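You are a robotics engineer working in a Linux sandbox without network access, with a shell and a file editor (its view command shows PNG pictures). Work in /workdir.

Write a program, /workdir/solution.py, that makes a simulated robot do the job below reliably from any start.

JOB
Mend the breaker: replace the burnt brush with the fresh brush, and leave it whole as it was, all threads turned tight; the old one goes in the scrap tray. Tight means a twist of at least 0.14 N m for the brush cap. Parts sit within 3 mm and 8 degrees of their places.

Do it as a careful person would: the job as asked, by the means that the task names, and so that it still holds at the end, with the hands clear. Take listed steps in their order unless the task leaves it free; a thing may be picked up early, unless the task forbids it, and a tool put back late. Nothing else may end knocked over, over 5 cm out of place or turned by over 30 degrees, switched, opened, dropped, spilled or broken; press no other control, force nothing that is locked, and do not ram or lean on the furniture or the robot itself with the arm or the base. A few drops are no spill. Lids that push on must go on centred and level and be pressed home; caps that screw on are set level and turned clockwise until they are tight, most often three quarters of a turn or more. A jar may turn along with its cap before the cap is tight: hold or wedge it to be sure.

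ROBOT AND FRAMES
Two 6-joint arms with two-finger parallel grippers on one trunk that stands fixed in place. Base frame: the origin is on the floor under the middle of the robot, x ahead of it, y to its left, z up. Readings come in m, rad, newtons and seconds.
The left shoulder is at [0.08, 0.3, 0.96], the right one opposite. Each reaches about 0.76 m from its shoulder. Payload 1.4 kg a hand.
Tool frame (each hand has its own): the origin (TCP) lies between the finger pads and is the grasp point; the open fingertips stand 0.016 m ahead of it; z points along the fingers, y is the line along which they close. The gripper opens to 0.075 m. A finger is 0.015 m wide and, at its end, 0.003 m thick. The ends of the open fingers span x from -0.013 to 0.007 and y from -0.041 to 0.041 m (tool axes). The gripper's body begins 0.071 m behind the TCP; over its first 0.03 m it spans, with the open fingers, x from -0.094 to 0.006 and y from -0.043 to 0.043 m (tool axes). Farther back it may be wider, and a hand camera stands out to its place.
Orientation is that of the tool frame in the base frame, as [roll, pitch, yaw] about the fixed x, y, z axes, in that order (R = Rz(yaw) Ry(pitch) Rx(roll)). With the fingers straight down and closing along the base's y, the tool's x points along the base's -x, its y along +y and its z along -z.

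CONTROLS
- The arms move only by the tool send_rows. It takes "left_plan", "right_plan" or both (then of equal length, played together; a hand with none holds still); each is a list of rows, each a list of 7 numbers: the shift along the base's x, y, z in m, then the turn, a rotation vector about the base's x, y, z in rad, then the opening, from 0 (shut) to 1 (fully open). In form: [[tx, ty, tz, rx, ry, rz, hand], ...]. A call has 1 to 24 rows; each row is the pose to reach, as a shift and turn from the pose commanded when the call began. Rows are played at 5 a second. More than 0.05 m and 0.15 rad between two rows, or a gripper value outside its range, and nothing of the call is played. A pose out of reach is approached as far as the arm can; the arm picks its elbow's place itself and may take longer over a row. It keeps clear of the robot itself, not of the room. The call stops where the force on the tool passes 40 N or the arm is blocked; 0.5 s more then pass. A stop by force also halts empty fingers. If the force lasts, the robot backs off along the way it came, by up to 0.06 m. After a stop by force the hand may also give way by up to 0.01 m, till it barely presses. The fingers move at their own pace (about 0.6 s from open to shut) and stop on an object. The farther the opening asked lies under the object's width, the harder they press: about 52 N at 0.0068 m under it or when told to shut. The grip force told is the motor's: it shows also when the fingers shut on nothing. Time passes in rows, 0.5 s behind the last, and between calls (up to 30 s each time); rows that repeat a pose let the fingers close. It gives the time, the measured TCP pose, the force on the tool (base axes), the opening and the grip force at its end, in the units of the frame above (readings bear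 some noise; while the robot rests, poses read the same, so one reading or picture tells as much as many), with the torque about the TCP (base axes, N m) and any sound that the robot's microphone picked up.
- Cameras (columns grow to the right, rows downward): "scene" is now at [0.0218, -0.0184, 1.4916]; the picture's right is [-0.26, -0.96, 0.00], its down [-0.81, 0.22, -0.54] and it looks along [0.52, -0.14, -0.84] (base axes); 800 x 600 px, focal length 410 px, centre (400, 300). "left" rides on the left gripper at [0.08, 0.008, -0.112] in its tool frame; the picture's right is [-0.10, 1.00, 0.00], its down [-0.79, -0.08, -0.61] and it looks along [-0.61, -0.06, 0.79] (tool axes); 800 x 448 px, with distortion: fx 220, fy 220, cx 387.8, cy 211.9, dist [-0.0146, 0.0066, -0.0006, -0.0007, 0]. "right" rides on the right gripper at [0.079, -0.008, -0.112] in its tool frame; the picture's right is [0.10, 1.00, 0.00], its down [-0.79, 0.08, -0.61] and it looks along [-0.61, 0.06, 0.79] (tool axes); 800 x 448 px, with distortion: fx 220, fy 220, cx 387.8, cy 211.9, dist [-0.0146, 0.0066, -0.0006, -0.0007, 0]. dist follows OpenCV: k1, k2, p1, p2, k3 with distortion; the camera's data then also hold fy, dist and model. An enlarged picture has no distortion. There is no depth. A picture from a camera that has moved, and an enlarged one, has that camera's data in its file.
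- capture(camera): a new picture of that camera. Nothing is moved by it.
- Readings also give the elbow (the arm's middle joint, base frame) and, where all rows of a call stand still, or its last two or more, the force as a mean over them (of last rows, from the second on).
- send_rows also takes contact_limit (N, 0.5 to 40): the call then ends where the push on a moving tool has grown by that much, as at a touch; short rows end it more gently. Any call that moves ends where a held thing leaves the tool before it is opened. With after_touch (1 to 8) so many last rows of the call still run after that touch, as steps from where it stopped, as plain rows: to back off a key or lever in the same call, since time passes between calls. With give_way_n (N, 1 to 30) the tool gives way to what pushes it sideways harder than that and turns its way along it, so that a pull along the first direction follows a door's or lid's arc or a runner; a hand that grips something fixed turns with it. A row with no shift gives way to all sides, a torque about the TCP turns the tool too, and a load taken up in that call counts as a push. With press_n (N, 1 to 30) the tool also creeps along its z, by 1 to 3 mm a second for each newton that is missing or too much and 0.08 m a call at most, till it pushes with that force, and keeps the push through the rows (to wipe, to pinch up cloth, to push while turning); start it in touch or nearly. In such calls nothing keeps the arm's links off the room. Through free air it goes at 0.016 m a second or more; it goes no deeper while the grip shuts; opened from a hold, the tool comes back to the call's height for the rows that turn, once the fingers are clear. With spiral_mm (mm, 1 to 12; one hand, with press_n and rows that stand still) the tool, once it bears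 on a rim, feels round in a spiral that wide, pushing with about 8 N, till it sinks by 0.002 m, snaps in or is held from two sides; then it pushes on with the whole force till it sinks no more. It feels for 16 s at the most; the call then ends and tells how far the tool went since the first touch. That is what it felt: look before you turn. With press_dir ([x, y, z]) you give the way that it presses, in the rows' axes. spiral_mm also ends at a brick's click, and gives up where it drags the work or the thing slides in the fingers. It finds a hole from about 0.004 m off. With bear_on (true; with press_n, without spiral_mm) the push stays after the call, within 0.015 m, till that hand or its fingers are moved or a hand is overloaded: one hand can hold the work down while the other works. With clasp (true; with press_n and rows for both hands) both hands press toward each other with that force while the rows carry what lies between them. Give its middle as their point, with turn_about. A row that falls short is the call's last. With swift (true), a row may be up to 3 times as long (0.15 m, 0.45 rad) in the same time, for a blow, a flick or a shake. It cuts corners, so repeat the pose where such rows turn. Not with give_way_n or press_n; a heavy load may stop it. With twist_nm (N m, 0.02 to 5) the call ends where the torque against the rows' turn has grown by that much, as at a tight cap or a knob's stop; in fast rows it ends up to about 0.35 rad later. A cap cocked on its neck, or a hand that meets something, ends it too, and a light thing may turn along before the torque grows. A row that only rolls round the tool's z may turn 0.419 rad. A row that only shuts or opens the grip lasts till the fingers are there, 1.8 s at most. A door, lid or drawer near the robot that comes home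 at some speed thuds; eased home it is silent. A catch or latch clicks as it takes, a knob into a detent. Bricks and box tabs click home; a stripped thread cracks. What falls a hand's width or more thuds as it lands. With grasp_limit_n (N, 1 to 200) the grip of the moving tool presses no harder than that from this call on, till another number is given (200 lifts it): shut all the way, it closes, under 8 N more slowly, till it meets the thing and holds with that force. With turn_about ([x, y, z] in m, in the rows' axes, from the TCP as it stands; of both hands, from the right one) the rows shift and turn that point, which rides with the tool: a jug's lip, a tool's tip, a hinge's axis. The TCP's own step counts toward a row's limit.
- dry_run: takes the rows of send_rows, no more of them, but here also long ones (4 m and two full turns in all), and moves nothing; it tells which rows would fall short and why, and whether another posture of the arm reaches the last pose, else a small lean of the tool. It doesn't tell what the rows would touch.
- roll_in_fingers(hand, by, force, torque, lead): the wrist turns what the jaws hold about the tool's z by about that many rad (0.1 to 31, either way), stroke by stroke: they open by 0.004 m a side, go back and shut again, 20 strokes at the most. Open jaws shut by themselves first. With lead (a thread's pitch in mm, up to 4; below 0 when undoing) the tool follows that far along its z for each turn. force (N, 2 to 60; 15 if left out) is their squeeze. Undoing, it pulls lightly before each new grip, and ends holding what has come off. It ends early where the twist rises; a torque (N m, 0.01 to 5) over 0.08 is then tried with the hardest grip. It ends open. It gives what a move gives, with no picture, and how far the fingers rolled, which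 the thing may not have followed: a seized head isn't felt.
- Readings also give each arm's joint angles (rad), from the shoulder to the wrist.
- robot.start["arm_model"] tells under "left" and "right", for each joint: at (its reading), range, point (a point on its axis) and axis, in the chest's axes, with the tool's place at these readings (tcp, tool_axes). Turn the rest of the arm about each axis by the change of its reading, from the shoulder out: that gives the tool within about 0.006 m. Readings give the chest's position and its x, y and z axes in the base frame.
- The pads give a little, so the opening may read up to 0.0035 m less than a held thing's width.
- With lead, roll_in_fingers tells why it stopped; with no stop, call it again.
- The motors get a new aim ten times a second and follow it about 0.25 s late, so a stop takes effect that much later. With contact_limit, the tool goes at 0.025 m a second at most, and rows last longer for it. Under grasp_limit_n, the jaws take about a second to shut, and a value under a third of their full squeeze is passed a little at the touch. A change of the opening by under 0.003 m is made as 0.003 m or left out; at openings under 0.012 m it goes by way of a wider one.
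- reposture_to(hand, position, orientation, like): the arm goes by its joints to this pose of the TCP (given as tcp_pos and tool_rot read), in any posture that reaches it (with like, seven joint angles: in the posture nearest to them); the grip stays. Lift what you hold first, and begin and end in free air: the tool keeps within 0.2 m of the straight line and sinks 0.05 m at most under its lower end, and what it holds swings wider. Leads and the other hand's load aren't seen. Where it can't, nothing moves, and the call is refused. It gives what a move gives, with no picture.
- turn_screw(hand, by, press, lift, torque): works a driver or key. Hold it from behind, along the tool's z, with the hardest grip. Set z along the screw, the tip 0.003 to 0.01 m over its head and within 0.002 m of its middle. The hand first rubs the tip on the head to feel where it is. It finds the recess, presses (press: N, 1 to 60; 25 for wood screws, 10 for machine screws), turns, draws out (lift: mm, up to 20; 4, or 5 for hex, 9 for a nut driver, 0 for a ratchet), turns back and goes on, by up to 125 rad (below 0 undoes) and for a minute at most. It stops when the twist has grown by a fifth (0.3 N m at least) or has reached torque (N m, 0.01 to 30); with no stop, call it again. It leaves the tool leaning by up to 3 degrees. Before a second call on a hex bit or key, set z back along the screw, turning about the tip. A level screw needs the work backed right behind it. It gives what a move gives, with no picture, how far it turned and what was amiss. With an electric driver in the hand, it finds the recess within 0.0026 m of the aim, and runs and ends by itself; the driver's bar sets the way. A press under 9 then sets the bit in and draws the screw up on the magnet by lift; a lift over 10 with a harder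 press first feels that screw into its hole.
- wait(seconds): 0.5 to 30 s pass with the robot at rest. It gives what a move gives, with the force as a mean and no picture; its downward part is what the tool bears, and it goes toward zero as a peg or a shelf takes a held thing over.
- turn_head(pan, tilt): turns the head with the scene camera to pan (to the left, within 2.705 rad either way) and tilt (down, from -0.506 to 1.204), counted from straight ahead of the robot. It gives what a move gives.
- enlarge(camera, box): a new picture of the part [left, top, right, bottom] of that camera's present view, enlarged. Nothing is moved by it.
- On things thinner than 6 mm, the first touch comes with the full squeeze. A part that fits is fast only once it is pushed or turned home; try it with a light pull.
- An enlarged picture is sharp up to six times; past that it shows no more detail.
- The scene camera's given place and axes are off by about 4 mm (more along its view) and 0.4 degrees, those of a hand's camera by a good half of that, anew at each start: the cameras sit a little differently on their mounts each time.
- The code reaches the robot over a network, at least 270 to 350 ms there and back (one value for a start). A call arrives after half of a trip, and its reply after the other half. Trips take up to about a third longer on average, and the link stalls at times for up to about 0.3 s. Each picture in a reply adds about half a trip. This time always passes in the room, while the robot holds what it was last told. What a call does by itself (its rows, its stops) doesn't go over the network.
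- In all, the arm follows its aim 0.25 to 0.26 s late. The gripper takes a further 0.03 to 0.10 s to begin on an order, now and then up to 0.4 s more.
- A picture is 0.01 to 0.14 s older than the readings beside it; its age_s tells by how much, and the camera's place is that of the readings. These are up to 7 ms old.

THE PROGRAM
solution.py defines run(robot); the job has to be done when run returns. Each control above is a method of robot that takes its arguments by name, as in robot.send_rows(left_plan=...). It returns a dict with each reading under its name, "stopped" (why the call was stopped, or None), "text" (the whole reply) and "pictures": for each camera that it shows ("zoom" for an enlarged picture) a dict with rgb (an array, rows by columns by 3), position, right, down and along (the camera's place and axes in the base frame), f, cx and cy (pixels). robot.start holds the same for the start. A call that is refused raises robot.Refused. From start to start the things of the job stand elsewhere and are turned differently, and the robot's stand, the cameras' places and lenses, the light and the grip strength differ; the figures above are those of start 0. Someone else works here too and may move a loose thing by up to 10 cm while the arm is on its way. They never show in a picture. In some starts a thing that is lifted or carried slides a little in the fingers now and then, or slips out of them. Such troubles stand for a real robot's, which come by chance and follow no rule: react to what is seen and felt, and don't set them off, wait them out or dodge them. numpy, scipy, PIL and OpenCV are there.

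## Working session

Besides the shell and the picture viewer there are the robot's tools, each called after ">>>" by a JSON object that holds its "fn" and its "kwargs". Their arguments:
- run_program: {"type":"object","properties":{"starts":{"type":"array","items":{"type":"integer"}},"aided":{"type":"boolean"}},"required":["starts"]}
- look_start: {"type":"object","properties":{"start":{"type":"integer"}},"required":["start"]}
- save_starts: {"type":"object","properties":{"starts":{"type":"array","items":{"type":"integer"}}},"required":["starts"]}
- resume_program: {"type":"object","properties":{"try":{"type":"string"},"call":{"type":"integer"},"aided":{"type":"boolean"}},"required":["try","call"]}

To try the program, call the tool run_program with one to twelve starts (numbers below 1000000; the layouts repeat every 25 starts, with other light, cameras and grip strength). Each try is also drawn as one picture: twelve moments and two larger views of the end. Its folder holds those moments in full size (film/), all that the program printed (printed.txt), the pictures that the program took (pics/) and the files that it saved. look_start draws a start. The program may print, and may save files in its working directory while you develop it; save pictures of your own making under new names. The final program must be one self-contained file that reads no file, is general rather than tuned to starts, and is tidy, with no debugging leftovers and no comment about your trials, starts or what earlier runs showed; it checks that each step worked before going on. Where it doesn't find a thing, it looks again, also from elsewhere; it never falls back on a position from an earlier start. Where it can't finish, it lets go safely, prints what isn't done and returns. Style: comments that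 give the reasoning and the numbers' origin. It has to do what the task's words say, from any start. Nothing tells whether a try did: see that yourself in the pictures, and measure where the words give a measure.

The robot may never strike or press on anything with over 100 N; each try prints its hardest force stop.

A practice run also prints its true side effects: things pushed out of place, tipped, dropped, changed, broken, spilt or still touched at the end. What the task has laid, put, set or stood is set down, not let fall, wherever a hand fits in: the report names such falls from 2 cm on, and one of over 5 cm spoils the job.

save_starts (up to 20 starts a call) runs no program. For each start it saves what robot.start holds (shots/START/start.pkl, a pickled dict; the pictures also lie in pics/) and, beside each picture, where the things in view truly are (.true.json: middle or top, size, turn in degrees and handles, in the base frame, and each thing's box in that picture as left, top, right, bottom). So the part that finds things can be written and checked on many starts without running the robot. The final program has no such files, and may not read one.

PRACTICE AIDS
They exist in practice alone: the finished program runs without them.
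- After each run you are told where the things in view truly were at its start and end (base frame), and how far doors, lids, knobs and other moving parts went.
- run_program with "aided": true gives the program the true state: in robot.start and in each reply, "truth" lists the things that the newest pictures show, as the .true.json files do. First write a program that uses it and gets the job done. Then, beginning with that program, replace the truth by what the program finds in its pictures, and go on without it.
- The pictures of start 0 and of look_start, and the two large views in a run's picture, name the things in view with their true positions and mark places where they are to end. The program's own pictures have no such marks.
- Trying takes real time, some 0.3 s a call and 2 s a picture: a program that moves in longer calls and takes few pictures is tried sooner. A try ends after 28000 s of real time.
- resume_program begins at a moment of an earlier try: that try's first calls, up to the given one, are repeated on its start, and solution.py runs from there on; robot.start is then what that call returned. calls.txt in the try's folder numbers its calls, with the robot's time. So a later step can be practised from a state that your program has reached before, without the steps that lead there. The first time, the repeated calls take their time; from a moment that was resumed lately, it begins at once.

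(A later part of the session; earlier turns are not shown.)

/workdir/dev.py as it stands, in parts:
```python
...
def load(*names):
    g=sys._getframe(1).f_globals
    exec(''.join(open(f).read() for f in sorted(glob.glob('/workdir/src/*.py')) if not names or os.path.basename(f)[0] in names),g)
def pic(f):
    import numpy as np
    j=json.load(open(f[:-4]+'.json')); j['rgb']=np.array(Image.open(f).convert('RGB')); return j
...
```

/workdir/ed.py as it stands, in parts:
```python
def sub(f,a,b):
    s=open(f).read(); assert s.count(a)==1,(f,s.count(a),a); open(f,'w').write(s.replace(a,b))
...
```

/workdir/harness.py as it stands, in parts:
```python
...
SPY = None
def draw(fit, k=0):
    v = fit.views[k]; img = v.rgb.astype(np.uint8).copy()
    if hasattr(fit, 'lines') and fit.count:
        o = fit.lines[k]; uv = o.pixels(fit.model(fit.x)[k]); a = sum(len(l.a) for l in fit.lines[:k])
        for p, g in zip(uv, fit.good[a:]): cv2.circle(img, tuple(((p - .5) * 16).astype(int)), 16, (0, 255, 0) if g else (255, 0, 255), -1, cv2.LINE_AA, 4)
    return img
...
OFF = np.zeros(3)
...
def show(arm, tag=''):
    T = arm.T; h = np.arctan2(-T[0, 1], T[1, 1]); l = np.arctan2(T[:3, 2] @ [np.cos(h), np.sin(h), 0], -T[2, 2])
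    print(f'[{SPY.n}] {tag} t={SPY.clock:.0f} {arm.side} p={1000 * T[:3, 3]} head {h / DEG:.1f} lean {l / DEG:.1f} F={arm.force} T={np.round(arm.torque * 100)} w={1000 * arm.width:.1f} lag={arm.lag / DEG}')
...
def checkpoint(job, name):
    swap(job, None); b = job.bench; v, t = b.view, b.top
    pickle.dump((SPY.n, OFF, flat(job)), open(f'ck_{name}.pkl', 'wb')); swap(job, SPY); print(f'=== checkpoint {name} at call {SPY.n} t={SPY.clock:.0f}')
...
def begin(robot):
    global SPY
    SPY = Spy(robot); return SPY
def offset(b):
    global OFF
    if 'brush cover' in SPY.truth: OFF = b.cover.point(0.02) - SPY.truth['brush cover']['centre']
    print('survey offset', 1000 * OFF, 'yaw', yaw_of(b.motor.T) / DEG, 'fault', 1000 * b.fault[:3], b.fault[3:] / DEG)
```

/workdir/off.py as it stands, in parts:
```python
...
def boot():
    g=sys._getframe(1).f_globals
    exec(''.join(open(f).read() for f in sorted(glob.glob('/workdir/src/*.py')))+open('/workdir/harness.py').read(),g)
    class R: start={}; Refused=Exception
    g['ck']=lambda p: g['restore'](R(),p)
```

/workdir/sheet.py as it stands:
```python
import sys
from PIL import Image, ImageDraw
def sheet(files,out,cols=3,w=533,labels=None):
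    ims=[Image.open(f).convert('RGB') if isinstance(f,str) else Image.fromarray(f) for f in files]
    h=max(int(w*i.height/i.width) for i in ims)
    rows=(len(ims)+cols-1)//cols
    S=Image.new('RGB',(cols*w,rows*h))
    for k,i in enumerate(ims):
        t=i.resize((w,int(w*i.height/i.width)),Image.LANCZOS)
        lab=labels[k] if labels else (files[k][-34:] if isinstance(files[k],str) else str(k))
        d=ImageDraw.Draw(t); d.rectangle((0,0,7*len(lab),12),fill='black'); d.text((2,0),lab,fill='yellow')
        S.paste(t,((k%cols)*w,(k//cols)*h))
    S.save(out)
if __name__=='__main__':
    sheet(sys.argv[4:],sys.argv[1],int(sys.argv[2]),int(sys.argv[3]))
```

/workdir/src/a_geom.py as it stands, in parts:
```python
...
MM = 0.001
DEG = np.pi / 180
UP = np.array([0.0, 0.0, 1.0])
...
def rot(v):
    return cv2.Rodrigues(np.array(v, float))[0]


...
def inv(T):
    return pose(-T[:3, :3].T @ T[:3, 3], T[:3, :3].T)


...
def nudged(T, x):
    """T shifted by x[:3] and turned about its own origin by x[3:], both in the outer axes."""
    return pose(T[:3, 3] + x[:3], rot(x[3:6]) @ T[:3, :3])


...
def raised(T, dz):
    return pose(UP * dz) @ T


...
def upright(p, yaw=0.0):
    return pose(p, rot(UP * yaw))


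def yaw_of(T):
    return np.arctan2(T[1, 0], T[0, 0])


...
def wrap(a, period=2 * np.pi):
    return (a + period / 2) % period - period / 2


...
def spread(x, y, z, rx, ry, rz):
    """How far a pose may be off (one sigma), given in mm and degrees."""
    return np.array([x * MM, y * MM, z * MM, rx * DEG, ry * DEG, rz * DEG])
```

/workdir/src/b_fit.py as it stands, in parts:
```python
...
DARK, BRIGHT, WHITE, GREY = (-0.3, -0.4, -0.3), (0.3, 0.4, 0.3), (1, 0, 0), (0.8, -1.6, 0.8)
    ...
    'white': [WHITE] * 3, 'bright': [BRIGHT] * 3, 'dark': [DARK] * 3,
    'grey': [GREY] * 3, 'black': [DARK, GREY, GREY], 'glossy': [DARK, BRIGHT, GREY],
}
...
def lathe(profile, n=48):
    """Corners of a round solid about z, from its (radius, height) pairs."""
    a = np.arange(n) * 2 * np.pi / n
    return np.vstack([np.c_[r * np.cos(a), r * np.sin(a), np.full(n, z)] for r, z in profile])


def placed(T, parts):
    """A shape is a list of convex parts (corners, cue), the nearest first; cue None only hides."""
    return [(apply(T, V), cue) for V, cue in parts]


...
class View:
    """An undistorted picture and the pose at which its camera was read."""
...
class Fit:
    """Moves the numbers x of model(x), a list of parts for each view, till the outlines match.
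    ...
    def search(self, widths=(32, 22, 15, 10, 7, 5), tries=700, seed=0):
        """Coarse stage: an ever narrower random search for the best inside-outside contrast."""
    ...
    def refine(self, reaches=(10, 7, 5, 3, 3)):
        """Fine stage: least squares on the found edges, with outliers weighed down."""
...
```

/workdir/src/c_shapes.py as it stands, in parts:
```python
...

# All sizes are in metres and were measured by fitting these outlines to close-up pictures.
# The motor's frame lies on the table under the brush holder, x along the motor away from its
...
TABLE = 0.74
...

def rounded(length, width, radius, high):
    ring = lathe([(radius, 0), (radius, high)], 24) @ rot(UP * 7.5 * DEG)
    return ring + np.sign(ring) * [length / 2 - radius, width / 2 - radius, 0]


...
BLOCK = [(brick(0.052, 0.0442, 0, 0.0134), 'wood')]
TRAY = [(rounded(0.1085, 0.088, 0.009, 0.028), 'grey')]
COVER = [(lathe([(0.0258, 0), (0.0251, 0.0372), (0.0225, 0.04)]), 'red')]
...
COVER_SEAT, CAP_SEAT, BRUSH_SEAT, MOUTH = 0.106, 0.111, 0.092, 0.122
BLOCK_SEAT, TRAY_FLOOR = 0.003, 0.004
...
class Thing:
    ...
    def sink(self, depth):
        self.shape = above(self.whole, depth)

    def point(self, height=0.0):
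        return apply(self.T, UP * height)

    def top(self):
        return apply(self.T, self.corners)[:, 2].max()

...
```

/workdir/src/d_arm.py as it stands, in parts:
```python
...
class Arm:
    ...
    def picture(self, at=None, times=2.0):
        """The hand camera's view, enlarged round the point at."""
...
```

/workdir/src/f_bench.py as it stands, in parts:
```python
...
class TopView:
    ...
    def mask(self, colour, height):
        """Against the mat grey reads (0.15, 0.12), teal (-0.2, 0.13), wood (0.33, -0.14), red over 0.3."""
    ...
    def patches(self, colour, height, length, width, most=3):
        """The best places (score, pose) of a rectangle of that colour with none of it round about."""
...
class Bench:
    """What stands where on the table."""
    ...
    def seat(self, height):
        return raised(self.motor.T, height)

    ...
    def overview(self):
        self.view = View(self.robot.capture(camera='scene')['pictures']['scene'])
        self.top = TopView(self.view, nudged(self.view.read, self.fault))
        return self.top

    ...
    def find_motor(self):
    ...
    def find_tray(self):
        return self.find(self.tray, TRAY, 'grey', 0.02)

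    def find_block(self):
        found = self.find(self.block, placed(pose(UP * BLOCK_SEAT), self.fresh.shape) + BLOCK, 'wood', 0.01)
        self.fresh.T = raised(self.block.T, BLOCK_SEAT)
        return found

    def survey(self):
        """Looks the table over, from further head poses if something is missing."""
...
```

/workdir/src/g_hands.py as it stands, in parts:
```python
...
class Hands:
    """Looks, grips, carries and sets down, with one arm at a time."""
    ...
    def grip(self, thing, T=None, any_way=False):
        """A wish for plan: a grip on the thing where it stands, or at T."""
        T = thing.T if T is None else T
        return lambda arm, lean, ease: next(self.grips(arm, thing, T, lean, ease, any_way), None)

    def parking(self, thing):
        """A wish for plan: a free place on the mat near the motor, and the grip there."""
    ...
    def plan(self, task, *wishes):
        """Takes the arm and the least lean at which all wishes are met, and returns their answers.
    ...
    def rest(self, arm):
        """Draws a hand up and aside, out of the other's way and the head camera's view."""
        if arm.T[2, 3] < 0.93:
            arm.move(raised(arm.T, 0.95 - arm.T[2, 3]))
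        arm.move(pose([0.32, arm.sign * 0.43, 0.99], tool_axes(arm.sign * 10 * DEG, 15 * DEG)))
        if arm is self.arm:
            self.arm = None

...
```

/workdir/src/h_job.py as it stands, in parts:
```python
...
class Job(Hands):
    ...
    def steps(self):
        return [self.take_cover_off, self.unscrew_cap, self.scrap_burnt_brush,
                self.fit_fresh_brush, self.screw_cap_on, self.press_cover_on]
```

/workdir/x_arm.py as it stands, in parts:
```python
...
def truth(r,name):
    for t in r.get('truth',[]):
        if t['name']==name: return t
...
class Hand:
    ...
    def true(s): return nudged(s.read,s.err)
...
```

```bash
cd /workdir; cat src/g_hands.py
```

```text
# ---------------------------------------------------------------- planning and single moves

LEANS = np.arange(10, 46, 5) * DEG      # leaning outward buys the reach that these arms lack
HOVER = 0.05                            # lifts each part clear of the one that it sits on
CLEAR = 0.014                           # room kept round the hand in free moves
ON_TABLE = spread(5, 5, 0.4, 0.3, 0.3, 0.3)
ON_MOTOR = spread(0.5, 0.5, 1, 0.3, 0.3, 0.3)
IN_HAND = spread(1.2, 0.5, 1.2, 0.7, 4, 1)      # between the jaws a part can slide and swing


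class Missing(Trouble):
    """A thing is not where it was believed to be."""

    def __init__(self, thing, text):
        super().__init__(f'the {thing.name} {text}')
        self.thing = thing


class Hands:
    """Looks, grips, carries and sets down, with one arm at a time."""

    def __init__(self, robot):
        self.bench = Bench(robot)
        self.arms = [Arm(robot, side) for side in ('left', 'right')]
        self.arm = None

    # -- looking

    def look(self, loose=None, at=None, times=2.0):
        """Corrects the working arm's pose and the loose things' by a picture; False if none fits."""
        arm, bench, loose = self.arm, self.bench, dict(loose or {})
        if at is None:
            at = apply(arm.T, UP * 0.02)
            toward = bench.motor.point(0.06) - at
            at = at + toward * min(0.5, 0.05 / norm(toward))
        view = arm.picture(at, times)
        for widths, wider in (((), 1), ((16, 11, 8, 5), 1), ((32, 22, 15, 10, 7, 5), 3)):
            sight = Sight(arm, view, bench.things, [bench.motor], {t: s * wider for t, s in loose.items()})
            sight.fit.search(np.array(widths) * times / 2).refine()
            if sight.sound():
                sight.accept()
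                return True
        return False

    def see(self, thing):
        """Looks for a standing thing where it is believed to be."""
        bench = self.bench
        doubt = ON_MOTOR if bench.motor.carries(thing) else ON_TABLE
        doubt = doubt + spread(0, 0, 0, 0, 0, 5) * (not thing.is_round)
        return self.look({t: doubt for t in [thing] + [bench.block] * bench.block.carries(thing)})

    def see_held(self):
        arm = self.arm
        if not (arm.holds() and self.look({arm.held: IN_HAND})):
            raise Missing(arm.held, 'is not in the hand as it was taken')

    def get_bearings(self):
        """An arm's first looks at the motor, from high up: its readings are still degrees off."""
        arm, bench = self.arm, self.bench
        fingers_found = False
        for shift, turn in ((0.0, 0), (0.03, 20), (-0.03, -20), (0.06, 0)):
            heading = self.broadside - arm.sign * (15 + turn) * DEG
            point = bench.motor.point(0.21) + rot(UP * heading) @ [-0.06, shift, 0]
            goals = [pose(point, tool_axes(heading, lean)) for lean in LEANS]
            arm.move(next(filter(arm.reaches, goals), goals[-1]))
            fingers_found = fingers_found or arm.find_fingers()
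            view = arm.picture()
            for seed in range(3):
                sight = Sight(arm, view, bench.things, [bench.motor], {})
                sight.fit.search((16, 11, 8, 5, 4), seed=seed).refine()
                if fingers_found and sight.sound():
                    sight.accept()
                    if self.look(at=bench.motor.point(0.1)):
                        arm.knows_itself = True
                        return
        raise Trouble(f'the {arm.side} camera does not make out the motor')

    # -- planning

    @property
    def broadside(self):
        """The heading square to the motor, away from the robot: it shows the motor best."""
        return wrap(yaw_of(self.bench.motor.T) + np.pi / 2, np.pi)

    def grip_pose(self, thing, T, heading, lean):
        return pose(apply(T, UP * thing.grip), tool_axes(heading, lean)) @ pose(UP * -PADS)

    def gape(self, thing):
        return min(JAWS, thing.width + 0.02)

    def works(self, arm, thing, T, G, ease):
        """Whether the arm reaches the grip G on the thing standing at T, with room for the hand."""
        bench, hand = self.bench, hand_points(self.gape(thing))
        points, is_body = apply(G, hand), hand[:, 2] < -0.05
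        # The fingers may come as near as they must to what the thing sits in.
        seats = [t for t in bench.things if t.distance(T[None, :3, 3]) < 0.002]
        room = min(bench.room(points, seats + [thing]), bench.room(points[is_body], [thing]),
                   points[is_body, 2].min() - TABLE)
        return (room > CLEAR * ease and arm.reaches(raised(G, 0.03), ease)
                and arm.reaches(G) and arm.reaches(raised(G, HOVER + 0.01)))

    def grips(self, arm, thing, T, lean, ease, any_way=False):
        """The grips that work on the thing standing at T, the nearest to broadside first."""
        if thing.is_round or any_way:
            headings = self.broadside + DEG * np.array(sorted(range(-80, 81, 10), key=abs))
        else:
            headings = [wrap(yaw_of(T) + np.pi / 2 - self.broadside, np.pi) + self.broadside]
        poses = (self.grip_pose(thing, T, heading, lean) for heading in headings)
        return (G for G in poses if self.works(arm, thing, T, G, ease))

    def grip(self, thing, T=None, any_way=False):
        """A wish for plan: a grip on the thing where it stands, or at T."""
        T = thing.T if T is None else T
        return lambda arm, lean, ease: next(self.grips(arm, thing, T, lean, ease, any_way), None)

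    def parking(self, thing):
        """A wish for plan: a free place on the mat near the motor, and the grip there."""
        bench, hand = self.bench, hand_points(self.gape(thing))
        others = [t for t in bench.things if t is not thing and t.point()[2] < TABLE + 0.01]
        spots = [T for T in bench.free_spots(0.04) if min(t.distance(T[None, :3, 3]) for t in others) > 0.055]

        def wish(arm, lean, ease):
            for T in spots[:40]:
                for G in self.grips(arm, thing, T, lean, ease):
                    points = apply(G, hand)
                    if bench.bare(points[points[:, 2] < TABLE + 0.045]).min() > 0.008 * ease:
                        return T, G
        return wish

    def plan(self, task, *wishes):
        """Takes the arm and the least lean at which all wishes are met, and returns their answers.

        A part keeps its lean from grip to release. A change of arms counts as ten degrees.
        """
        pairs = sorted(((arm, lean) for lean in LEANS for arm in self.arms),
                       key=lambda pair: pair[1] + 10.1 * DEG * (pair[0] is not self.arm))
        for ease in (1.0, 0.6, 0.3):
            for arm, lean in pairs:
                answers = list(takewhile(lambda a: a is not None, (w(arm, lean, ease) for w in wishes)))
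                if len(answers) == len(wishes):
                    print('plan', task, arm.side, round(lean / DEG), ease)
                    self.use(arm)
                    return answers
        raise Trouble(f'no arm has the reach and room to {task}')

    # -- moving

    def rest(self, arm):
        """Draws a hand up and aside, out of the other's way and the head camera's view."""
        if arm.T[2, 3] < 0.93:
            arm.move(raised(arm.T, 0.95 - arm.T[2, 3]))
        arm.move(pose([0.32, arm.sign * 0.43, 0.99], tool_axes(arm.sign * 10 * DEG, 15 * DEG)))
        if arm is self.arm:
            self.arm = None

    def use(self, arm):
        if arm is not self.arm:
            if self.arm:
                self.rest(self.arm)
            self.arm = arm
            if not arm.knows_itself:
                self.get_bearings()

    def travel(self, goal):
        """Goes to goal by the lowest way that keeps the hand and its load clear: up, across, down."""
        arm = self.arm
        points = hand_points(arm.width)
        if arm.held:
            points = np.r_[points, apply(arm.hold, arm.held.corners)]

        def room(T):
            return self.bench.room(apply(T, points), [arm.held])

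        lifts = np.arange(0, 0.17, 0.02)
        ends = [[raised(T, h) for h in lifts if h == 0 or arm.reaches(raised(T, h), 0.2)] for T in (arm.T, goal)]
        best = None
        for a, b in sorted(((a, b) for a in ends[0] for b in ends[1]), key=lambda ab: ab[0][2, 3] + ab[1][2, 3]):
            least = min(map(room, line(a, b, 0.012, 0.15)))
            if best is None or least > best[0]:
                best = least, a, b
            if least > min(CLEAR, room(goal) - 0.002):
                break
        least, a, b = best
        if least < 0.004:
            raise Trouble(f'no free way for the {arm.side} arm')
        for corner in (a, b, goal):
            if norm(gap(arm.T, corner)[:3]) > 0.004:
                arm.move(corner)

    # -- gripping and letting go

    def close_in(self, thing, G):
        """Brings the open jaws round a thing, looking on the way down."""
        arm = self.arm
        grip = inv(thing.T) @ G
        arm.opening = self.gape(thing)
        self.travel(raised(G, HOVER))
        for height, within in ((thing.height - thing.grip + 0.014, 3 * MM), (0.0, 1.5 * MM)):
            if not self.see(thing):
                raise Missing(thing, 'is not where it was')
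            arm.settle(raised(thing.T @ grip, height), within)

    def pinch(self, thing, force):
        self.arm.jaws(0.0, force)
        if abs(self.arm.width - thing.width) > 3.5 * MM:
            raise Missing(thing, f'is not between the jaws, which stand at {self.arm.width / MM:.0f} mm')

    def take_hold(self, thing):
        """The jaws pull a part to their middle, or the arm to the part: one more look tells."""
        self.see(thing)
        self.arm.held, self.arm.hold = thing, inv(self.arm.T) @ thing.T

    def pick(self, thing, G, force):
        """Grips a thing and draws it straight up out of its place."""
        arm = self.arm
        self.close_in(thing, G)
        self.pinch(thing, force)
        self.take_hold(thing)
        start = arm.T
        arm.follow(line(start, raised(start, 0.036), 0.004), free=False)
        thing.sink(0)
        if arm.T[2, 3] < start[2, 3] + 0.02:
            raise Trouble(f'the {thing.name} does not come away')

    def let_go(self, thing):
        self.arm.held = None
        self.arm.jaws(self.gape(thing))

    def over(self, G, T):
        """The tool pose nearest to G that stands the held thing at T."""
        arm = self.arm
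        yaw = yaw_of(G @ arm.hold)
        if not arm.held.is_round:
            yaw += wrap(yaw_of(T) - yaw, np.pi)
        return upright(T[:3, 3], yaw) @ inv(arm.hold)

    def lower(self, G, T, height):
        """Lowers the held thing to that height over T or to a touch; returns the height reached.

        Friction alone can read as a touch, so it goes on for as long as that gains anything.
        """
        arm, last = self.arm, np.inf
        while last - arm.held.point()[2] > 1.5 * MM:
            last = arm.held.point()[2]
            if not arm.follow(line(arm.T, raised(self.over(G, T), height), 0.004), free=False, contact_limit=6):
                break
        return arm.held.point()[2] - T[2, 3]

    def centre(self, G, T, height, within):
        """Brings the held thing's foot over T; each step lands a millimetre or so off, by chance."""
        arm = self.arm
        for _ in range(8):
            arm.move(raised(self.over(G, T), height))
            if norm((arm.held.point() - T[:3, 3])[:2]) < within:
                break

    def fit_on(self, G, T, clear, rim, within):
        """Lowers the held thing into or onto its seat T, till it rests that near to it and centred.

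        Above the height clear it may move freely; at the height rim the tight fit begins.
        """
        arm, thing = self.arm, self.arm.held
        self.travel(raised(self.over(G, T), HOVER))
        self.see_held()
        self.centre(G, T, clear + 0.005, 1.5 * MM)
        for _ in range(8):
            if thing.point()[2] > T[2, 3] + rim + 0.009:
                self.lower(G, T, rim + 0.005)
            self.see_held()
            self.centre(G, T, rim + 0.004, 1.0 * MM)
            height = self.lower(G, T, -0.002)
            print('   lowered', 1000 * (thing.point() - T[:3, 3]), arm.force)
            if height < within and norm((thing.point() - T[:3, 3])[:2]) < 2 * MM:
                return
            arm.follow(line(arm.T, raised(self.over(G, T), rim + 0.006), 0.005), free=False)
        raise Trouble(f'the {thing.name} does not go into its place')

    def set_down(self, G, T):
        """Stands the held thing at T, feeling its way down."""
        arm, thing = self.arm, self.arm.held
        self.see_held()
        arm.move(raised(self.over(G, T), HOVER - 0.005))
        if self.lower(G, T, -0.005) > 0.005:
            arm.follow(line(arm.T, raised(self.over(G, T), HOVER), 0.01), free=False)
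            raise Trouble(f'the {thing.name} meets something on the way down')
        self.let_go(thing)
        thing.T = upright([*thing.point()[:2], T[2, 3]], yaw_of(thing.T))
        arm.move(raised(arm.T, HOVER))

    def park(self, T, G):
        self.travel(raised(self.over(G, T), HOVER))
        self.set_down(G, T)
```

```bash
cd /workdir; cat src/h_job.py src/z_run.py; echo ------; cat harness.py body.py off.py ed.py mk.sh
```

```text
# ---------------------------------------------------------------- the job

CAP_RISE, PITCH = 0.005, 0.0017     # the cap rises that far over its three turns of thread
FIRM = 200                          # asks for the gripper's full squeeze


class Job(Hands):

    def sweep(self, arm, lean, ease):
        """A wish for plan: the lean and the headings, up to 120 degrees, for turning the cap."""
        cap, T = self.bench.cap, self.bench.seat(CAP_SEAT)
        best, run = [], []
        for heading in self.broadside + DEG * np.arange(-80, 81, 10):
            works = self.works(arm, cap, T, self.grip_pose(cap, T, heading, lean), ease)
            run = run + [heading] if works else []
            best = max(best, run, key=len)
        best = best[max(len(best) - 13, 0) // 2:][:13]
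        return (lean, best[0], best[-1]) if len(best) > 9 * ease else None

    def turn(self, lean, start, end, rise, step=6 * DEG):
        """Tool poses that turn the cap about its own axis, that far above its seat."""
        cap, T = self.bench.cap, self.bench.seat(CAP_SEAT + rise)
        headings = np.linspace(start, end, int(np.ceil(abs(end - start) / step - 1e-6)) + 1)
        return [self.grip_pose(cap, T, heading, lean) for heading in headings]

    def regrip(self, lean, start, end, rise, force, looking):
        """Lets the cap go at one heading and takes it again at another."""
        arm, cap = self.arm, self.bench.cap
        self.let_go(cap)
        cap.T = self.bench.seat(CAP_SEAT + rise)
        poses = self.turn(lean, start, end, rise, 7.5 * DEG)
        if looking:
            self.see(cap)
        arm.follow(poses)
        if looking:
            self.see(cap)
        if norm(gap(arm.T, poses[-1])[:3]) > 2.5 * MM:
            arm.settle(poses[-1], 2.5 * MM)
        self.pinch(cap, force)

    def take_cover_off(self):
        cover = self.bench.cover
        G, place = self.plan('take the cover off', self.grip(cover), self.parking(cover))
        self.pick(cover, G, 40)
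        self.park(*place)

    def unscrew_cap(self):
        cap = self.bench.cap
        (lean, first, last), place = self.plan('unscrew the cap', self.sweep, self.parking(cap))
        arm, start, rise = self.arm, (first + last) / 2, 0.0
        self.close_in(cap, self.turn(lean, start, last, rise)[0])
        self.pinch(cap, 40)
        for stroke in range(int(30 / (last - first))):
            rise = min(CAP_RISE, rise + PITCH * (last - start) / (2 * np.pi))
            poses = self.turn(lean, start, last, rise)
            arm.follow(poses[1:], free=False)
            # A light pull, about 7 N, tells whether the thread still holds.
            cap.T = self.bench.seat(CAP_SEAT + rise)
            hold, height = inv(arm.T) @ cap.T, arm.T[2, 3]
            arm.follow(line(poses[-1], raised(poses[-1], 0.012), 0.004), free=False)
            if arm.T[2, 3] - height > 0.005:
                arm.held, arm.hold = cap, hold
                arm.move(raised(poses[-1], 0.035), 0.008)
                print('strokes', stroke + 1)
                return self.park(*place)
            arm.follow(poses[-1:], free=False)
            self.regrip(lean, last, first, rise, 40, looking=stroke % 4 == 0)
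            start = first
        raise Trouble('the cap does not come off')

    def scrap_burnt_brush(self):
        burnt, tray = self.bench.burnt, self.bench.tray
        G, H = self.plan('scrap the burnt brush', self.grip(burnt),
                         self.grip(burnt, raised(tray.T, TRAY_FLOOR), any_way=True))
        self.pick(burnt, G, FIRM)
        yaw = yaw_of(H @ self.arm.hold)
        self.travel(raised(self.over(H, upright(tray.point(TRAY_FLOOR), yaw)), HOVER))
        if not self.see(tray):
            raise Missing(tray, 'is not where it was')
        self.set_down(H, upright(tray.point(TRAY_FLOOR), yaw))

    def fit_fresh_brush(self):
        fresh, T = self.bench.fresh, self.bench.seat(BRUSH_SEAT)
        H, G = self.plan('fit the fresh brush', self.grip(fresh, T), self.grip(fresh))
        self.pick(fresh, G, FIRM)
        self.fit_on(H, T, MOUTH - BRUSH_SEAT, MOUTH - BRUSH_SEAT, 0.005)
        self.let_go(fresh)
        fresh.T = T
        fresh.sink(MOUTH - BRUSH_SEAT)
        self.arm.move(raised(self.arm.T, 0.03))
        if not self.see(fresh):
            raise Missing(fresh, 'is not seen in the slot')

    def screw_cap_on(self):
        cap, T = self.bench.cap, self.bench.seat(CAP_SEAT)
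        (lean, last, first), G = self.plan('screw the cap on', self.sweep, self.grip(cap))
        arm, middle, force = self.arm, (first + last) / 2, 20
        self.pick(cap, G, 40)
        self.fit_on(self.grip_pose(cap, T, middle, lean), T, 0.026, MOUTH - CAP_SEAT, CAP_RISE + 0.003)
        start, rise = middle, CAP_RISE
        self.regrip(lean, start, first, rise, force, looking=True)
        start = first
        for stroke in range(int(30 / (first - last))):
            # Aiming 3 mm low keeps a push of about 2 N on the thread.
            stopped = arm.follow(self.turn(lean, start, last, rise - 0.003)[1:], free=False, twist_nm=0.2)
            now = start + gap(self.grip_pose(cap, T, start, lean), arm.T)[5]
            rise = max(0.0, rise - PITCH * (start - now) / (2 * np.pi))
            show(arm, f'stroke {stroke}')
            if stopped or arm.torque[2] > 0.2:
                self.regrip(lean, now, middle + 15 * DEG, rise, force, looking=True)
                free = arm.torque[2]
                now = middle - 15 * DEG
                poses = self.turn(lean, middle + 15 * DEG, now, rise - 0.003, 2 * DEG)
                arm.follow(poses[1:] + poses[-1:] * 3, free=False)
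                print('twist', round(free, 2), round(arm.torque[2], 2))
                if arm.torque[2] > 0.26:
                    break
            self.regrip(lean, now, first, rise, force, looking=stroke % 4 == 3)
        else:
            raise Trouble('the cap does not come tight')
        arm.follow([raised(arm.T, 0)], free=False)
        self.let_go(cap)
        cap.T = T
        arm.move(raised(arm.T, 0.035))
        if not self.see(cap):
            raise Trouble('the cap is tight but not down on its seat')

    def press_cover_on(self):
        cover, T = self.bench.cover, self.bench.seat(COVER_SEAT)
        H, G = self.plan('press the cover on', self.grip(cover, T), self.grip(cover))
        arm = self.arm
        self.pick(cover, G, 40)
        self.fit_on(H, T, 0.036, CAP_SEAT - COVER_SEAT, 0.007)
        home = self.over(H, T)
        for depth in np.arange(0.006, 0.05, 0.007):
            arm.follow(line(raised(home, 0.007 - depth), raised(home, -depth), 0.002), free=False)
            print('press', depth, 1000 * (cover.point() - T[:3, 3]), arm.force)
            if 'snap' in arm.text:
                break
        arm.follow(line(raised(home, -depth), home, 0.01), free=False)
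        self.let_go(cover)
        cover.T = T
        arm.move(raised(arm.T, HOVER))
        if not self.see(cover):
            raise Trouble('the cover is not seen on its seat')

    def steps(self):
        return [self.take_cover_off, self.unscrew_cap, self.scrap_burnt_brush,
                self.fit_fresh_brush, self.screw_cap_on, self.press_cover_on]

def run(robot):
    pass
------


# ======== dev harness
import pickle, sys, json, traceback, time
np.set_printoptions(precision=1, suppress=True, linewidth=200)
class Spy:
    def __init__(s, robot, n0=0):
        s.r = robot; s.start = robot.start; s.Refused = robot.Refused; s.n = n0; s.truth = {}; s.clock = 0; s.note(robot.start); s.verbose = False
    def note(s, r):
        for t in r.get('truth', []) or []:
            o = s.truth.get(t['name'])
            if o and 'centre' in t and t['name'] in ('brush leaflet', 'red tray', 'scrap tray') and norm(np.subtract(o['centre'], t['centre'])) > 0.003: print(f'   [{s.n}] MOVED', t['name'], o['n'], o['centre'], t['centre'])
            s.truth[t['name']] = dict(t, n=s.n)
        s.clock = r.get('clock', s.clock)
    def __getattr__(s, name):
        if name.startswith('__'): raise AttributeError(name)
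        f = getattr(s.r, name)
        def call(**kw):
            r = f(**kw); s.n += 1; s.note(r)
            extra = [l for l in r['text'].split('\n') if l.startswith(('stopped', 'heard')) or 'reach' in l or 'spiral' in l or 'press' in l]
            if extra: print(f'   [{s.n}] NOTE', extra)
            return r
        return call
SPY = None
def draw(fit, k=0):
    v = fit.views[k]; img = v.rgb.astype(np.uint8).copy()
    if hasattr(fit, 'lines') and fit.count:
        o = fit.lines[k]; uv = o.pixels(fit.model(fit.x)[k]); a = sum(len(l.a) for l in fit.lines[:k])
        for p, g in zip(uv, fit.good[a:]): cv2.circle(img, tuple(((p - .5) * 16).astype(int)), 16, (0, 255, 0) if g else (255, 0, 255), -1, cv2.LINE_AA, 4)
    return img
def keep(fit, tag): cv2.imwrite(f'fit_{SPY.n:04d}_{tag}.jpg', draw(fit)[..., ::-1], [cv2.IMWRITE_JPEG_QUALITY, 88])
TN = {'cover': 'brush cover', 'cap': 'brush cap', 'burnt brush': 'burnt brush', 'fresh brush': 'fresh brush', 'scrap tray': 'scrap tray'}
OFF = np.zeros(3)
def versus(t):
    tr = SPY.truth.get(TN.get(t.name))
    if not tr or tr['n'] != SPY.n: return ''
    return f' vs truth {1000 * (t.point(t.height / 2) - OFF - tr["centre"])} tilt {tilt_of(t.T) / DEG:.1f}/{tr["tilt"]} yaw {yaw_of(t.T) / DEG:.0f}/{tr["yaw"]}'
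_sound, _accept = Sight.sound, Sight.accept
def sound(s):
    ok = _sound(s)
    if not ok: print(f'   [{SPY.n}] unsound', [(t.name, s.tally(t)[0], round(s.tally(t)[1], 2)) for t in s.fixed + list(s.loose)]); keep(s.fit, 'bad')
    return ok
def accept(s):
    T0 = s.arm.T; P0 = {t: t.T for t in s.loose}; _accept(s); d = gap(T0, s.arm.T); keep(s.fit, 'ok')
    print(f'   [{SPY.n}] look {s.arm.side} d={1000 * d[:3]}{d[3:] / DEG}', [(t.name, s.tally(t)[0], round(s.tally(t)[1], 2)) for t in s.fixed + list(s.loose)], *[f'{t.name} moved {1000 * gap(P0[t], t.T)[:3]}{gap(P0[t], t.T)[3:] / DEG}' + versus(t) for t in s.loose])
Sight.sound, Sight.accept = sound, accept
def show(arm, tag=''):
    T = arm.T; h = np.arctan2(-T[0, 1], T[1, 1]); l = np.arctan2(T[:3, 2] @ [np.cos(h), np.sin(h), 0], -T[2, 2])
    print(f'[{SPY.n}] {tag} t={SPY.clock:.0f} {arm.side} p={1000 * T[:3, 3]} head {h / DEG:.1f} lean {l / DEG:.1f} F={arm.force} T={np.round(arm.torque * 100)} w={1000 * arm.width:.1f} lag={arm.lag / DEG}')
def swap(job, robot):
    for o in [job, job.bench] + job.arms: o.robot = robot
def checkpoint(job, name):
    swap(job, None); b = job.bench; v, t = b.view, b.top
    pickle.dump((SPY.n, OFF, flat(job)), open(f'ck_{name}.pkl', 'wb')); swap(job, SPY); print(f'=== checkpoint {name} at call {SPY.n} t={SPY.clock:.0f}')
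import io
class _P(pickle.Pickler):
    def persistent_id(s, o): return o.__name__ if isinstance(o, type) and globals().get(o.__name__) is o and o.__module__ == Thing.__module__ else None
class _U(pickle.Unpickler):
    def persistent_load(s, n): return globals()[n]
def flat(o): f = io.BytesIO(); _P(f, 2).dump(o); return f.getvalue()
def restore(robot, path):
    global SPY, OFF
    n, OFF, blob = pickle.load(open('/workdir/runs/' + path, 'rb')); job = _U(io.BytesIO(blob)).load(); SPY = Spy(robot, n); swap(job, SPY)
    b = job.bench; new = Bench(None)
    for t, u in zip(b.things, new.things):
        depth = min(V[:, 2].min() for V, _ in t.shape); T = t.T; t.__dict__.update(u.__dict__); t.T = T; t.sink(depth)
    return job
def begin(robot):
    global SPY
    SPY = Spy(robot); return SPY
def offset(b):
    global OFF
    if 'brush cover' in SPY.truth: OFF = b.cover.point(0.02) - SPY.truth['brush cover']['centre']
    print('survey offset', 1000 * OFF, 'yaw', yaw_of(b.motor.T) / DEG, 'fault', 1000 * b.fault[:3], b.fault[3:] / DEG)
def run(robot):
    job=Job(begin(robot)); b=job.bench
    for a in job.arms: job.rest(a)
    b.survey(); offset(b)
    for t in (b.fresh,b.tray):
        tr=SPY.truth[t.name]; print(t.name,1000*(t.point(t.height/2)-OFF-tr['centre']),round(wrap(yaw_of(t.T)/DEG-tr['yaw'],180),1))
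    checkpoint(job,'survey')
# offline access to checkpoints
from dev import *
import io
def boot():
    g=sys._getframe(1).f_globals
    exec(''.join(open(f).read() for f in sorted(glob.glob('/workdir/src/*.py')))+open('/workdir/harness.py').read(),g)
    class R: start={}; Refused=Exception
    g['ck']=lambda p: g['restore'](R(),p)
def sub(f,a,b):
    s=open(f).read(); assert s.count(a)==1,(f,s.count(a),a); open(f,'w').write(s.replace(a,b))
def cut(f,a,b,new):
    s=open(f).read(); i=s.index(a); j=s.index(b,i) if b else len(s); open(f,'w').write(s[:i]+new+s[j:])
cat src/*.py harness.py body.py > solution.py
```

```bash
cd /workdir; ls runs/; ls runs/024_start8 runs/024_start8/pics; cat dev.py; cat runs/024_start8/printed.txt | tail -20
```

```text
002_start0
003_start0
004_start0
005_start0
006_start0
007_start0
008_start0
009_start0
010_start0
011_start0
011_start1
011_start2
012_start0
012_start12
012_start3
012_start9
013_start0
013_start12
013_start3
013_start9
014_start0
015_start0
016_start0
017_start0
018_start0
019_start0
020_start0
021_start0
022_start0
023_start0
024_start0
024_start1
024_start2
024_start3
024_start4
024_start5
024_start6
024_start7
024_start8
024_start9
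runs/024_start8:
calls.txt
film
film.png
pics
printed.txt
solution.py

runs/024_start8/pics:
000_left.json
000_left.png
000_right.json
000_right.png
000_scene.json
000_scene.png
007_scene.json
007_scene.png
008_zoom.json
008_zoom.png
009_zoom.json
009_zoom.png
010_zoom.json
010_zoom.png
011_zoom.json
011_zoom.png
012_zoom.json
012_zoom.png
013_zoom.json
013_zoom.png
016_scene.json
016_scene.png
017_zoom.json
017_zoom.png
018_zoom.json
018_zoom.png
019_zoom.json
019_zoom.png
020_zoom.json
020_zoom.png
021_zoom.json
021_zoom.png
022_zoom.json
022_zoom.png
025_scene.json
025_scene.png
026_zoom.json
026_zoom.png
027_zoom.json
027_zoom.png
028_zoom.json
028_zoom.png
029_zoom.json
029_zoom.png
030_zoom.json
030_zoom.png
031_zoom.json
031_zoom.png
034_scene.json
034_scene.png
035_zoom.json
035_zoom.png
036_zoom.json
036_zoom.png
037_zoom.json
037_zoom.png
038_zoom.json
038_zoom.png
039_zoom.json
039_zoom.png
040_zoom.json
040_zoom.png
import json, pickle, glob, sys, os, time
from PIL import Image
from sheet import sheet
def load(*names):
    g=sys._getframe(1).f_globals
    exec(''.join(open(f).read() for f in sorted(glob.glob('/workdir/src/*.py')) if not names or os.path.basename(f)[0] in names),g)
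def pic(f):
    import numpy as np
    j=json.load(open(f[:-4]+'.json')); j['rgb']=np.array(Image.open(f).convert('RGB')); return j
def draw(fit,k=0,crop=None,up=1):
    import numpy as np, cv2
    v=fit.views[k]; img=v.rgb.astype(np.uint8).copy()
    if up!=1: img=cv2.resize(img,None,fx=up,fy=up,interpolation=cv2.INTER_CUBIC)
    if not hasattr(fit,'lines'): return img
    o=fit.lines[k]; uv=o.pixels(fit.model(fit.x)[k]); a=sum(len(l.a) for l in fit.lines[:k])
    for p,g in zip(uv,fit.good[a:]): cv2.circle(img,tuple(((p*up-.5)*16).astype(int)),16,(0,255,0) if g else (255,0,255),-1,cv2.LINE_AA,4)
    return img
Traceback (most recent call last):
  File "solution.py", line 1434, in run
    b.survey(); offset(b)
    ~~~~~~~~^^
  File "solution.py", line 889, in survey
    raise Trouble('the motor, the fresh brush and the scrap tray are not all in view')
<run_path>.Trouble: the motor, the fresh brush and the scrap tray are not all in view
```

View /workdir/runs/024_start8/pics/007_scene.png

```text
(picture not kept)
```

```bash
cd /workdir; cat runs/024_start8/calls.txt | cut -c1-150 | head -16; cat > t1.py <<'E'
from off import *
boot()
class R:
    def __init__(s,d,n): s.d=d; s.n=n
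    def capture(s,camera): s.n+=1; return {'pictures':{'scene':pic(f'{s.d}/pics/{s.n:03d}_scene.png')}}
    def enlarge(s,camera,box): s.n+=1; return {'pictures':{'zoom':pic(f'{s.d}/pics/{s.n:03d}_zoom.png')}}
b=Bench(R('runs/024_start8',6)); b.overview()
_fit=Bench.fit
def fit(s,*a,**k):
    r=_fit(s,*a,**k); print('  fit',round(r[0],2),1000*r[1][:3,3],yaw_of(r[1])/DEG); return r
Bench.fit=fit
print(b.find_motor()); print(b.find_block()); 
print([(1000*T[:3,3],yaw_of(T)/DEG) for T in b.top.patches('grey',0.02,0.1085,0.088,4)])
print(b.find_tray())
m=b.top.mask('grey',0.02); cv2.imwrite('tmp.png',cv2.resize(m[::-1,::-1].astype(np.uint8)*255,None,fx=2,fy=2))
E
python3 t1.py
```

```text
1 1.1 s send_rows
2 3.0 s send_rows
3 4.4 s send_rows
4 6.2 s send_rows
5 7.6 s turn_head
6 7.9 s capture
7 8.6 s enlarge
8 9.6 s enlarge
9 10.4 s enlarge
10 11.1 s enlarge
11 11.9 s enlarge
12 12.6 s enlarge
13 14.6 s turn_head
14 14.9 s capture
15 15.5 s enlarge
16 16.5 s enlarge
  fit 0.27 [468.5 191.8 740. ] 99.1812156137892
  fit 0.95 [486.  100.4 740. ] -80.8200733495857
True
  fit 0.91 [527.5 -34.7 740. ] 99.30022187092
  fit 0.34 [526.7 -33.8 740. ] -158.6618089547632
True
[(array([427.5, -40. , 740. ]), np.float64(150.0)), (array([150.,  70., 740.]), np.float64(0.0)), (array([150., 595., 740.]), np.float64(0.0)), (array([ 310., -500.,  740.]), np.float64(90.0))]
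  fit 0.48 [420.8 -39.6 740. ] 153.7838626209978
  fit 0.38 [433.9 -36.1 740. ] -116.16571552875702
  fit 0.19 [155.2  71.2 740. ] 9.108803983465663
  fit 0.25 [165.4  72.3 740. ] 99.1382895492438
  fit 0.15 [150.3 595.3 740. ] -21.156193451653692
  fit 0.19 [159.4 590.4 740. ] 68.84546435740795
  fit 0.18 [ 315.2 -510.2  740. ] 99.3538893108072
  fit 0.24 [ 316.1 -499.7  740. ] -170.47128179199262
False
```

```bash
cd /workdir; cat >> t1.py <<'E'
v=View(pic('runs/024_start8/pics/010_zoom.png'))
T=upright([.4275,-.04,TABLE],150*DEG)
def model(x): return [placed(inv(nudged(v.read,b.fault)),placed(nudged(T,x),TRAY))]
f=Fit([v],model,spread(5,5,0,0,0,10)+1e-7); f.search(v.f/0.8*np.array([12,8,5.5,4,3])*MM,tries=400).refine()
cv2.imwrite('tmp.png',draw(f)[...,::-1])
E
python3 t1.py >/dev/null; ls shots/8/pics; python3 -c "
import json;print([t for t in json.load(open('/workdir/shots/8/pics/000_scene.true.json')) if 'tray' in t['name']])"
```

```text
000_left.json
000_left.png
000_left.true.json
000_right.json
000_right.png
000_right.true.json
000_scene.json
000_scene.png
000_scene.true.jsonTraceback (most recent call last):
  File "<string>", line 2, in <module>
    import json;print([t for t in json.load(open('/workdir/shots/8/pics/000_scene.true.json')) if 'tray' in t['name']])
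                                                                                                            ~^^^^^^^^
TypeError: string indices must be integers, not 'str'
```

View /workdir/tmp.png

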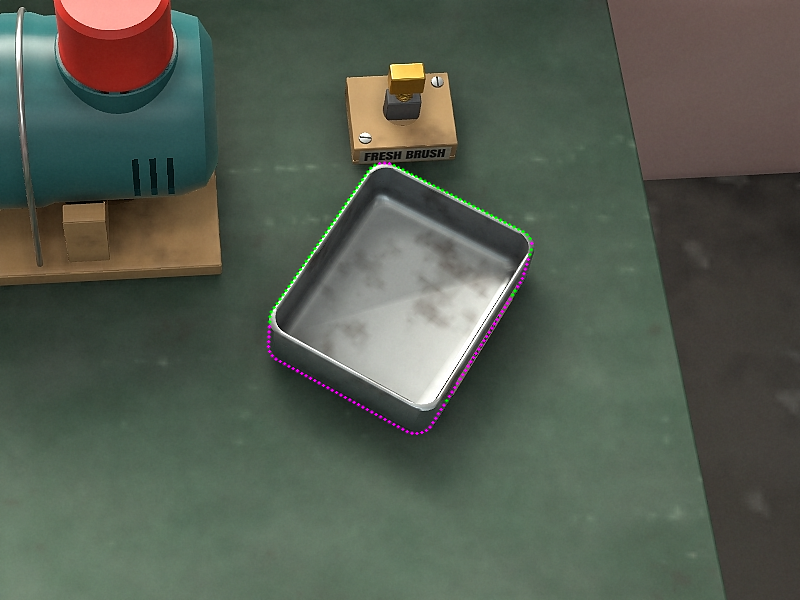

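```bash
cd /workdir; python3 - <<'E'
from ed import *
sub('src/c_shapes.py',"""def rounded(length, width, radius, high):
    ring = lathe([(radius, 0), (radius, high)], 24) @ rot(UP * 7.5 * DEG)""","""def rounded(length, width, radius, heights):
    ring = lathe([(radius, z) for z in heights], 24) @ rot(UP * 7.5 * DEG)""")
sub('src/c_shapes.py',"TRAY = [(rounded(0.1085, 0.088, 0.009, 0.028), 'grey')]","""# The tray's walls mirror the mat, so only its rim is sought.
TRAY = [(rounded(0.1085, 0.088, 0.009, [0.028]), 'steel'), (rounded(0.1085, 0.088, 0.009, [0, 0.028]), None)]""")
sub('src/b_fit.py',"'grey': [GREY] * 3,","'steel': [BRIGHT, GREY, GREY],")
E
cat > t1.py <<'E'
from off import *
boot()
class R:
    def __init__(s,d,n): s.d=d; s.n=n
    def capture(s,camera): s.n+=1; return {'pictures':{'scene':pic(f'{s.d}/pics/{s.n:03d}_scene.png')}}
    def enlarge(s,camera,box): s.n+=1; return {'pictures':{'zoom':pic(f'{s.d}/pics/{s.n:03d}_zoom.png')}}
_fit=Bench.fit
def fit(s,*a,**k):
    r=_fit(s,*a,**k); print(round(r[0],2),end=' '); return r
Bench.fit=fit
for k in range(10):
    b=Bench(R(f'runs/024_start{k}',6)); b.overview()
    b.find_motor(); b.find_block(); print(b.find_tray(),end=' ')
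    J=json.load(open(f'shots/{k}/pics/000_scene.true.json')); J=J if isinstance(J,list) else [v for v in J.values() if isinstance(v,list)][0]
    tr={t['name']:t for t in J}
    off=b.cover.point(.02)-tr['brush cover']['centre']
    if 'scrap tray' in tr: print(1000*(b.tray.point(.014)-off-tr['scrap tray']['centre']), round(wrap(yaw_of(b.tray.T)/DEG-tr['scrap tray']['yaw'],180),1), tr['scrap tray']['centre'])
    else: print()
E
python3 t1.py
```

```text
0.26 0.96 0.96 0.33 0.79 0.38 True [0.3 0.2 0. ] 0.2 [0.288, -0.063, 0.754]
0.27 0.97 0.98 0.28 0.72 0.38 True [ 0.2 -0.7  0. ] -0.3 [0.322, -0.016, 0.754]
0.28 0.95 0.95 0.29 0.99 0.42 True [ 0.2 -0.4  0. ] -0.2 [0.351, -0.075, 0.754]
0.29 0.94 0.99 0.28 0.83 0.29 True [ 0.9  0.2 -0. ] -0.3 [0.307, 0.156, 0.754]
0.28 0.93 0.95 0.31 0.95 0.27 True [ 0.7 -0.6 -0. ] 0.7 [0.405, -0.039, 0.754]
0.26 0.96 0.95 0.3 0.74 0.43 True [ 0.3 -1.   0. ] 0.8 [0.32, -0.104, 0.754]
0.25 0.92 0.93 0.3 0.97 0.4 True [ 1.3  0.3 -0. ] 0.4 [0.324, -0.061, 0.754]
0.28 0.88 0.98 0.31 0.93 0.36 True [ 1.6  0.1 -0. ] 0.6 [0.33, -0.149, 0.754]
0.27 0.95 0.91 0.34 0.97 0.42 True [0.8 0.  0. ] -0.2 [0.427, -0.035, 0.754]
0.26 0.93 0.92 0.37 0.82 0.41 True [-0.1  0.9  0. ] -0.1 [0.321, -0.138, 0.754]
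```

```bash
cd /workdir; cat > t2.py <<'E'
from off import *
boot()
Hands.use=lambda s,arm: setattr(s,'arm',arm)
for d in sorted(glob.glob('runs/024_start*/ck_survey.pkl')):
    job=ck(d[5:]); b=job.bench; print(d, 1000*b.motor.point()[:2]); t0=time.time()
    try:
        G,(T,H)=job.plan('cover off',job.grip(b.cover),job.parking(b.cover)); b.cover.T=T; print('    at',1000*T[:2,3])
        (lean,f,l),(T,H)=job.plan('unscrew',job.sweep,job.parking(b.cap)); b.cap.T=T; print('    at',1000*T[:2,3],'sweep',round(f/DEG),round(l/DEG))
        job.plan('scrap',job.grip(b.burnt),job.grip(b.burnt,raised(b.tray.T,TRAY_FLOOR),any_way=True)); b.burnt.T=raised(b.tray.T,TRAY_FLOOR); b.burnt.sink(0)
        job.plan('fresh',job.grip(b.fresh,b.seat(BRUSH_SEAT)),job.grip(b.fresh)); b.fresh.T=b.seat(BRUSH_SEAT); b.fresh.sink(.03)
        job.plan('cap on',job.sweep,job.grip(b.cap)); b.cap.T=b.seat(CAP_SEAT)
        job.plan('cover on',job.grip(b.cover,b.seat(COVER_SEAT)),job.grip(b.cover))
    except Trouble as e: print('TROUBLE',e)
    print('   time',round(time.time()-t0,1))
E
python3 t2.py
```

```text
runs/024_start0/ck_survey.pkl [385.3  54.7]
plan cover off left 10 1.0
    at [255. 550.]
plan unscrew left 20 1.0
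    at [ 315. -170.] sweep -71 49
plan scrap left 10 1.0
plan fresh left 30 1.0
plan cap on left 20 1.0
plan cover on left 10 1.0
   time 6.9
runs/024_start1/ck_survey.pkl [443.5 155.5]
plan cover off left 10 1.0
    at [315. 115.]
plan unscrew left 10 1.0
    at [285. 205.] sweep -61 59
plan scrap left 10 1.0
plan fresh left 20 1.0
plan cap on left 10 1.0
plan cover on left 10 1.0
   time 0.5
runs/024_start2/ck_survey.pkl [432.5  52.4]
plan cover off left 10 1.0
    at [300.  40.]
plan unscrew left 10 1.0
    at [270. 130.] sweep -71 39
plan scrap left 10 1.0
plan fresh right 25 1.0
plan cap on left 10 1.0
plan cover on left 10 1.0
   time 0.9
runs/024_start3/ck_survey.pkl [439.9 151.1]
plan cover off left 10 1.0
    at [390.  40.]
plan unscrew left 10 1.0
    at [300.  25.] sweep -61 59
plan scrap left 10 1.0
plan fresh left 20 1.0
plan cap on left 10 1.0
plan cover on left 10 1.0
   time 0.3
runs/024_start4/ck_survey.pkl [479.5 108.5]
plan cover off left 10 1.0
    at [345. 100.]
plan unscrew left 10 1.0
    at [315. 190.] sweep -71 29
plan scrap left 10 1.0
plan fresh left 40 1.0
plan cap on left 10 1.0
plan cover on left 10 1.0
   time 0.5
runs/024_start5/ck_survey.pkl [437.3  54.4]
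plan cover off left 10 1.0
    at [315.  10.]
plan unscrew left 10 1.0
    at [285. 100.] sweep -71 39
plan scrap left 10 1.0
plan fresh right 30 1.0
plan cap on left 10 1.0
plan cover on left 10 1.0
   time 1.0
runs/024_start6/ck_survey.pkl [428.4   8.8]
plan cover off left 15 1.0
    at [270.  70.]
plan unscrew left 15 1.0
    at [255. 160.] sweep -71 19
plan scrap left 15 1.0
plan fresh right 20 1.0
plan cap on right 20 1.0
plan cover on right 15 1.0
   time 4.9
runs/024_start7/ck_survey.pkl [440.9   4.5]
plan cover off left 15 1.0
    at [315. -35.]
plan unscrew left 20 1.0
    at [285.  55.] sweep -71 19
plan scrap left 20 1.0
plan fresh right 20 1.0
plan cap on right 20 1.0
plan cover on right 20 1.0
   time 1.0
runs/024_start9/ck_survey.pkl [434.9 -45.7]
plan cover off right 10 1.0
    at [285. -35.]
plan unscrew right 10 1.0
    at [285.  55.] sweep -31 89
plan scrap right 10 1.0
plan fresh right 10 1.0
plan cap on right 10 1.0
plan cover on right 10 1.0
   time 0.5
```

```bash
cd /workdir; cat > body.py <<'E'
def run(robot):
    job=Job(begin(robot)); b=job.bench
    try:
        for a in job.arms: job.rest(a)
        b.survey(); offset(b)
        for t in (b.fresh,b.tray):
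            tr=SPY.truth[t.name]; print(t.name,1000*(t.point(t.height/2)-OFF-tr['centre']),round(wrap(yaw_of(t.T)/DEG-tr['yaw'],180),1))
        checkpoint(job,'survey')
        for step in job.steps():
            step(); checkpoint(job,step.__name__)
        job.rest(job.arm)
        b.overview()
        print('ALL DONE',SPY.n,SPY.clock)
    except Exception as e:
        traceback.print_exc(limit=-3,file=sys.stdout)
        for a in job.arms: show(a,'end')
        if job.arm: job.arm.picture()
        SPY.capture(camera='scene')
    print('\n'*30)
E
sh mk.sh
```

```text
(no output)
```

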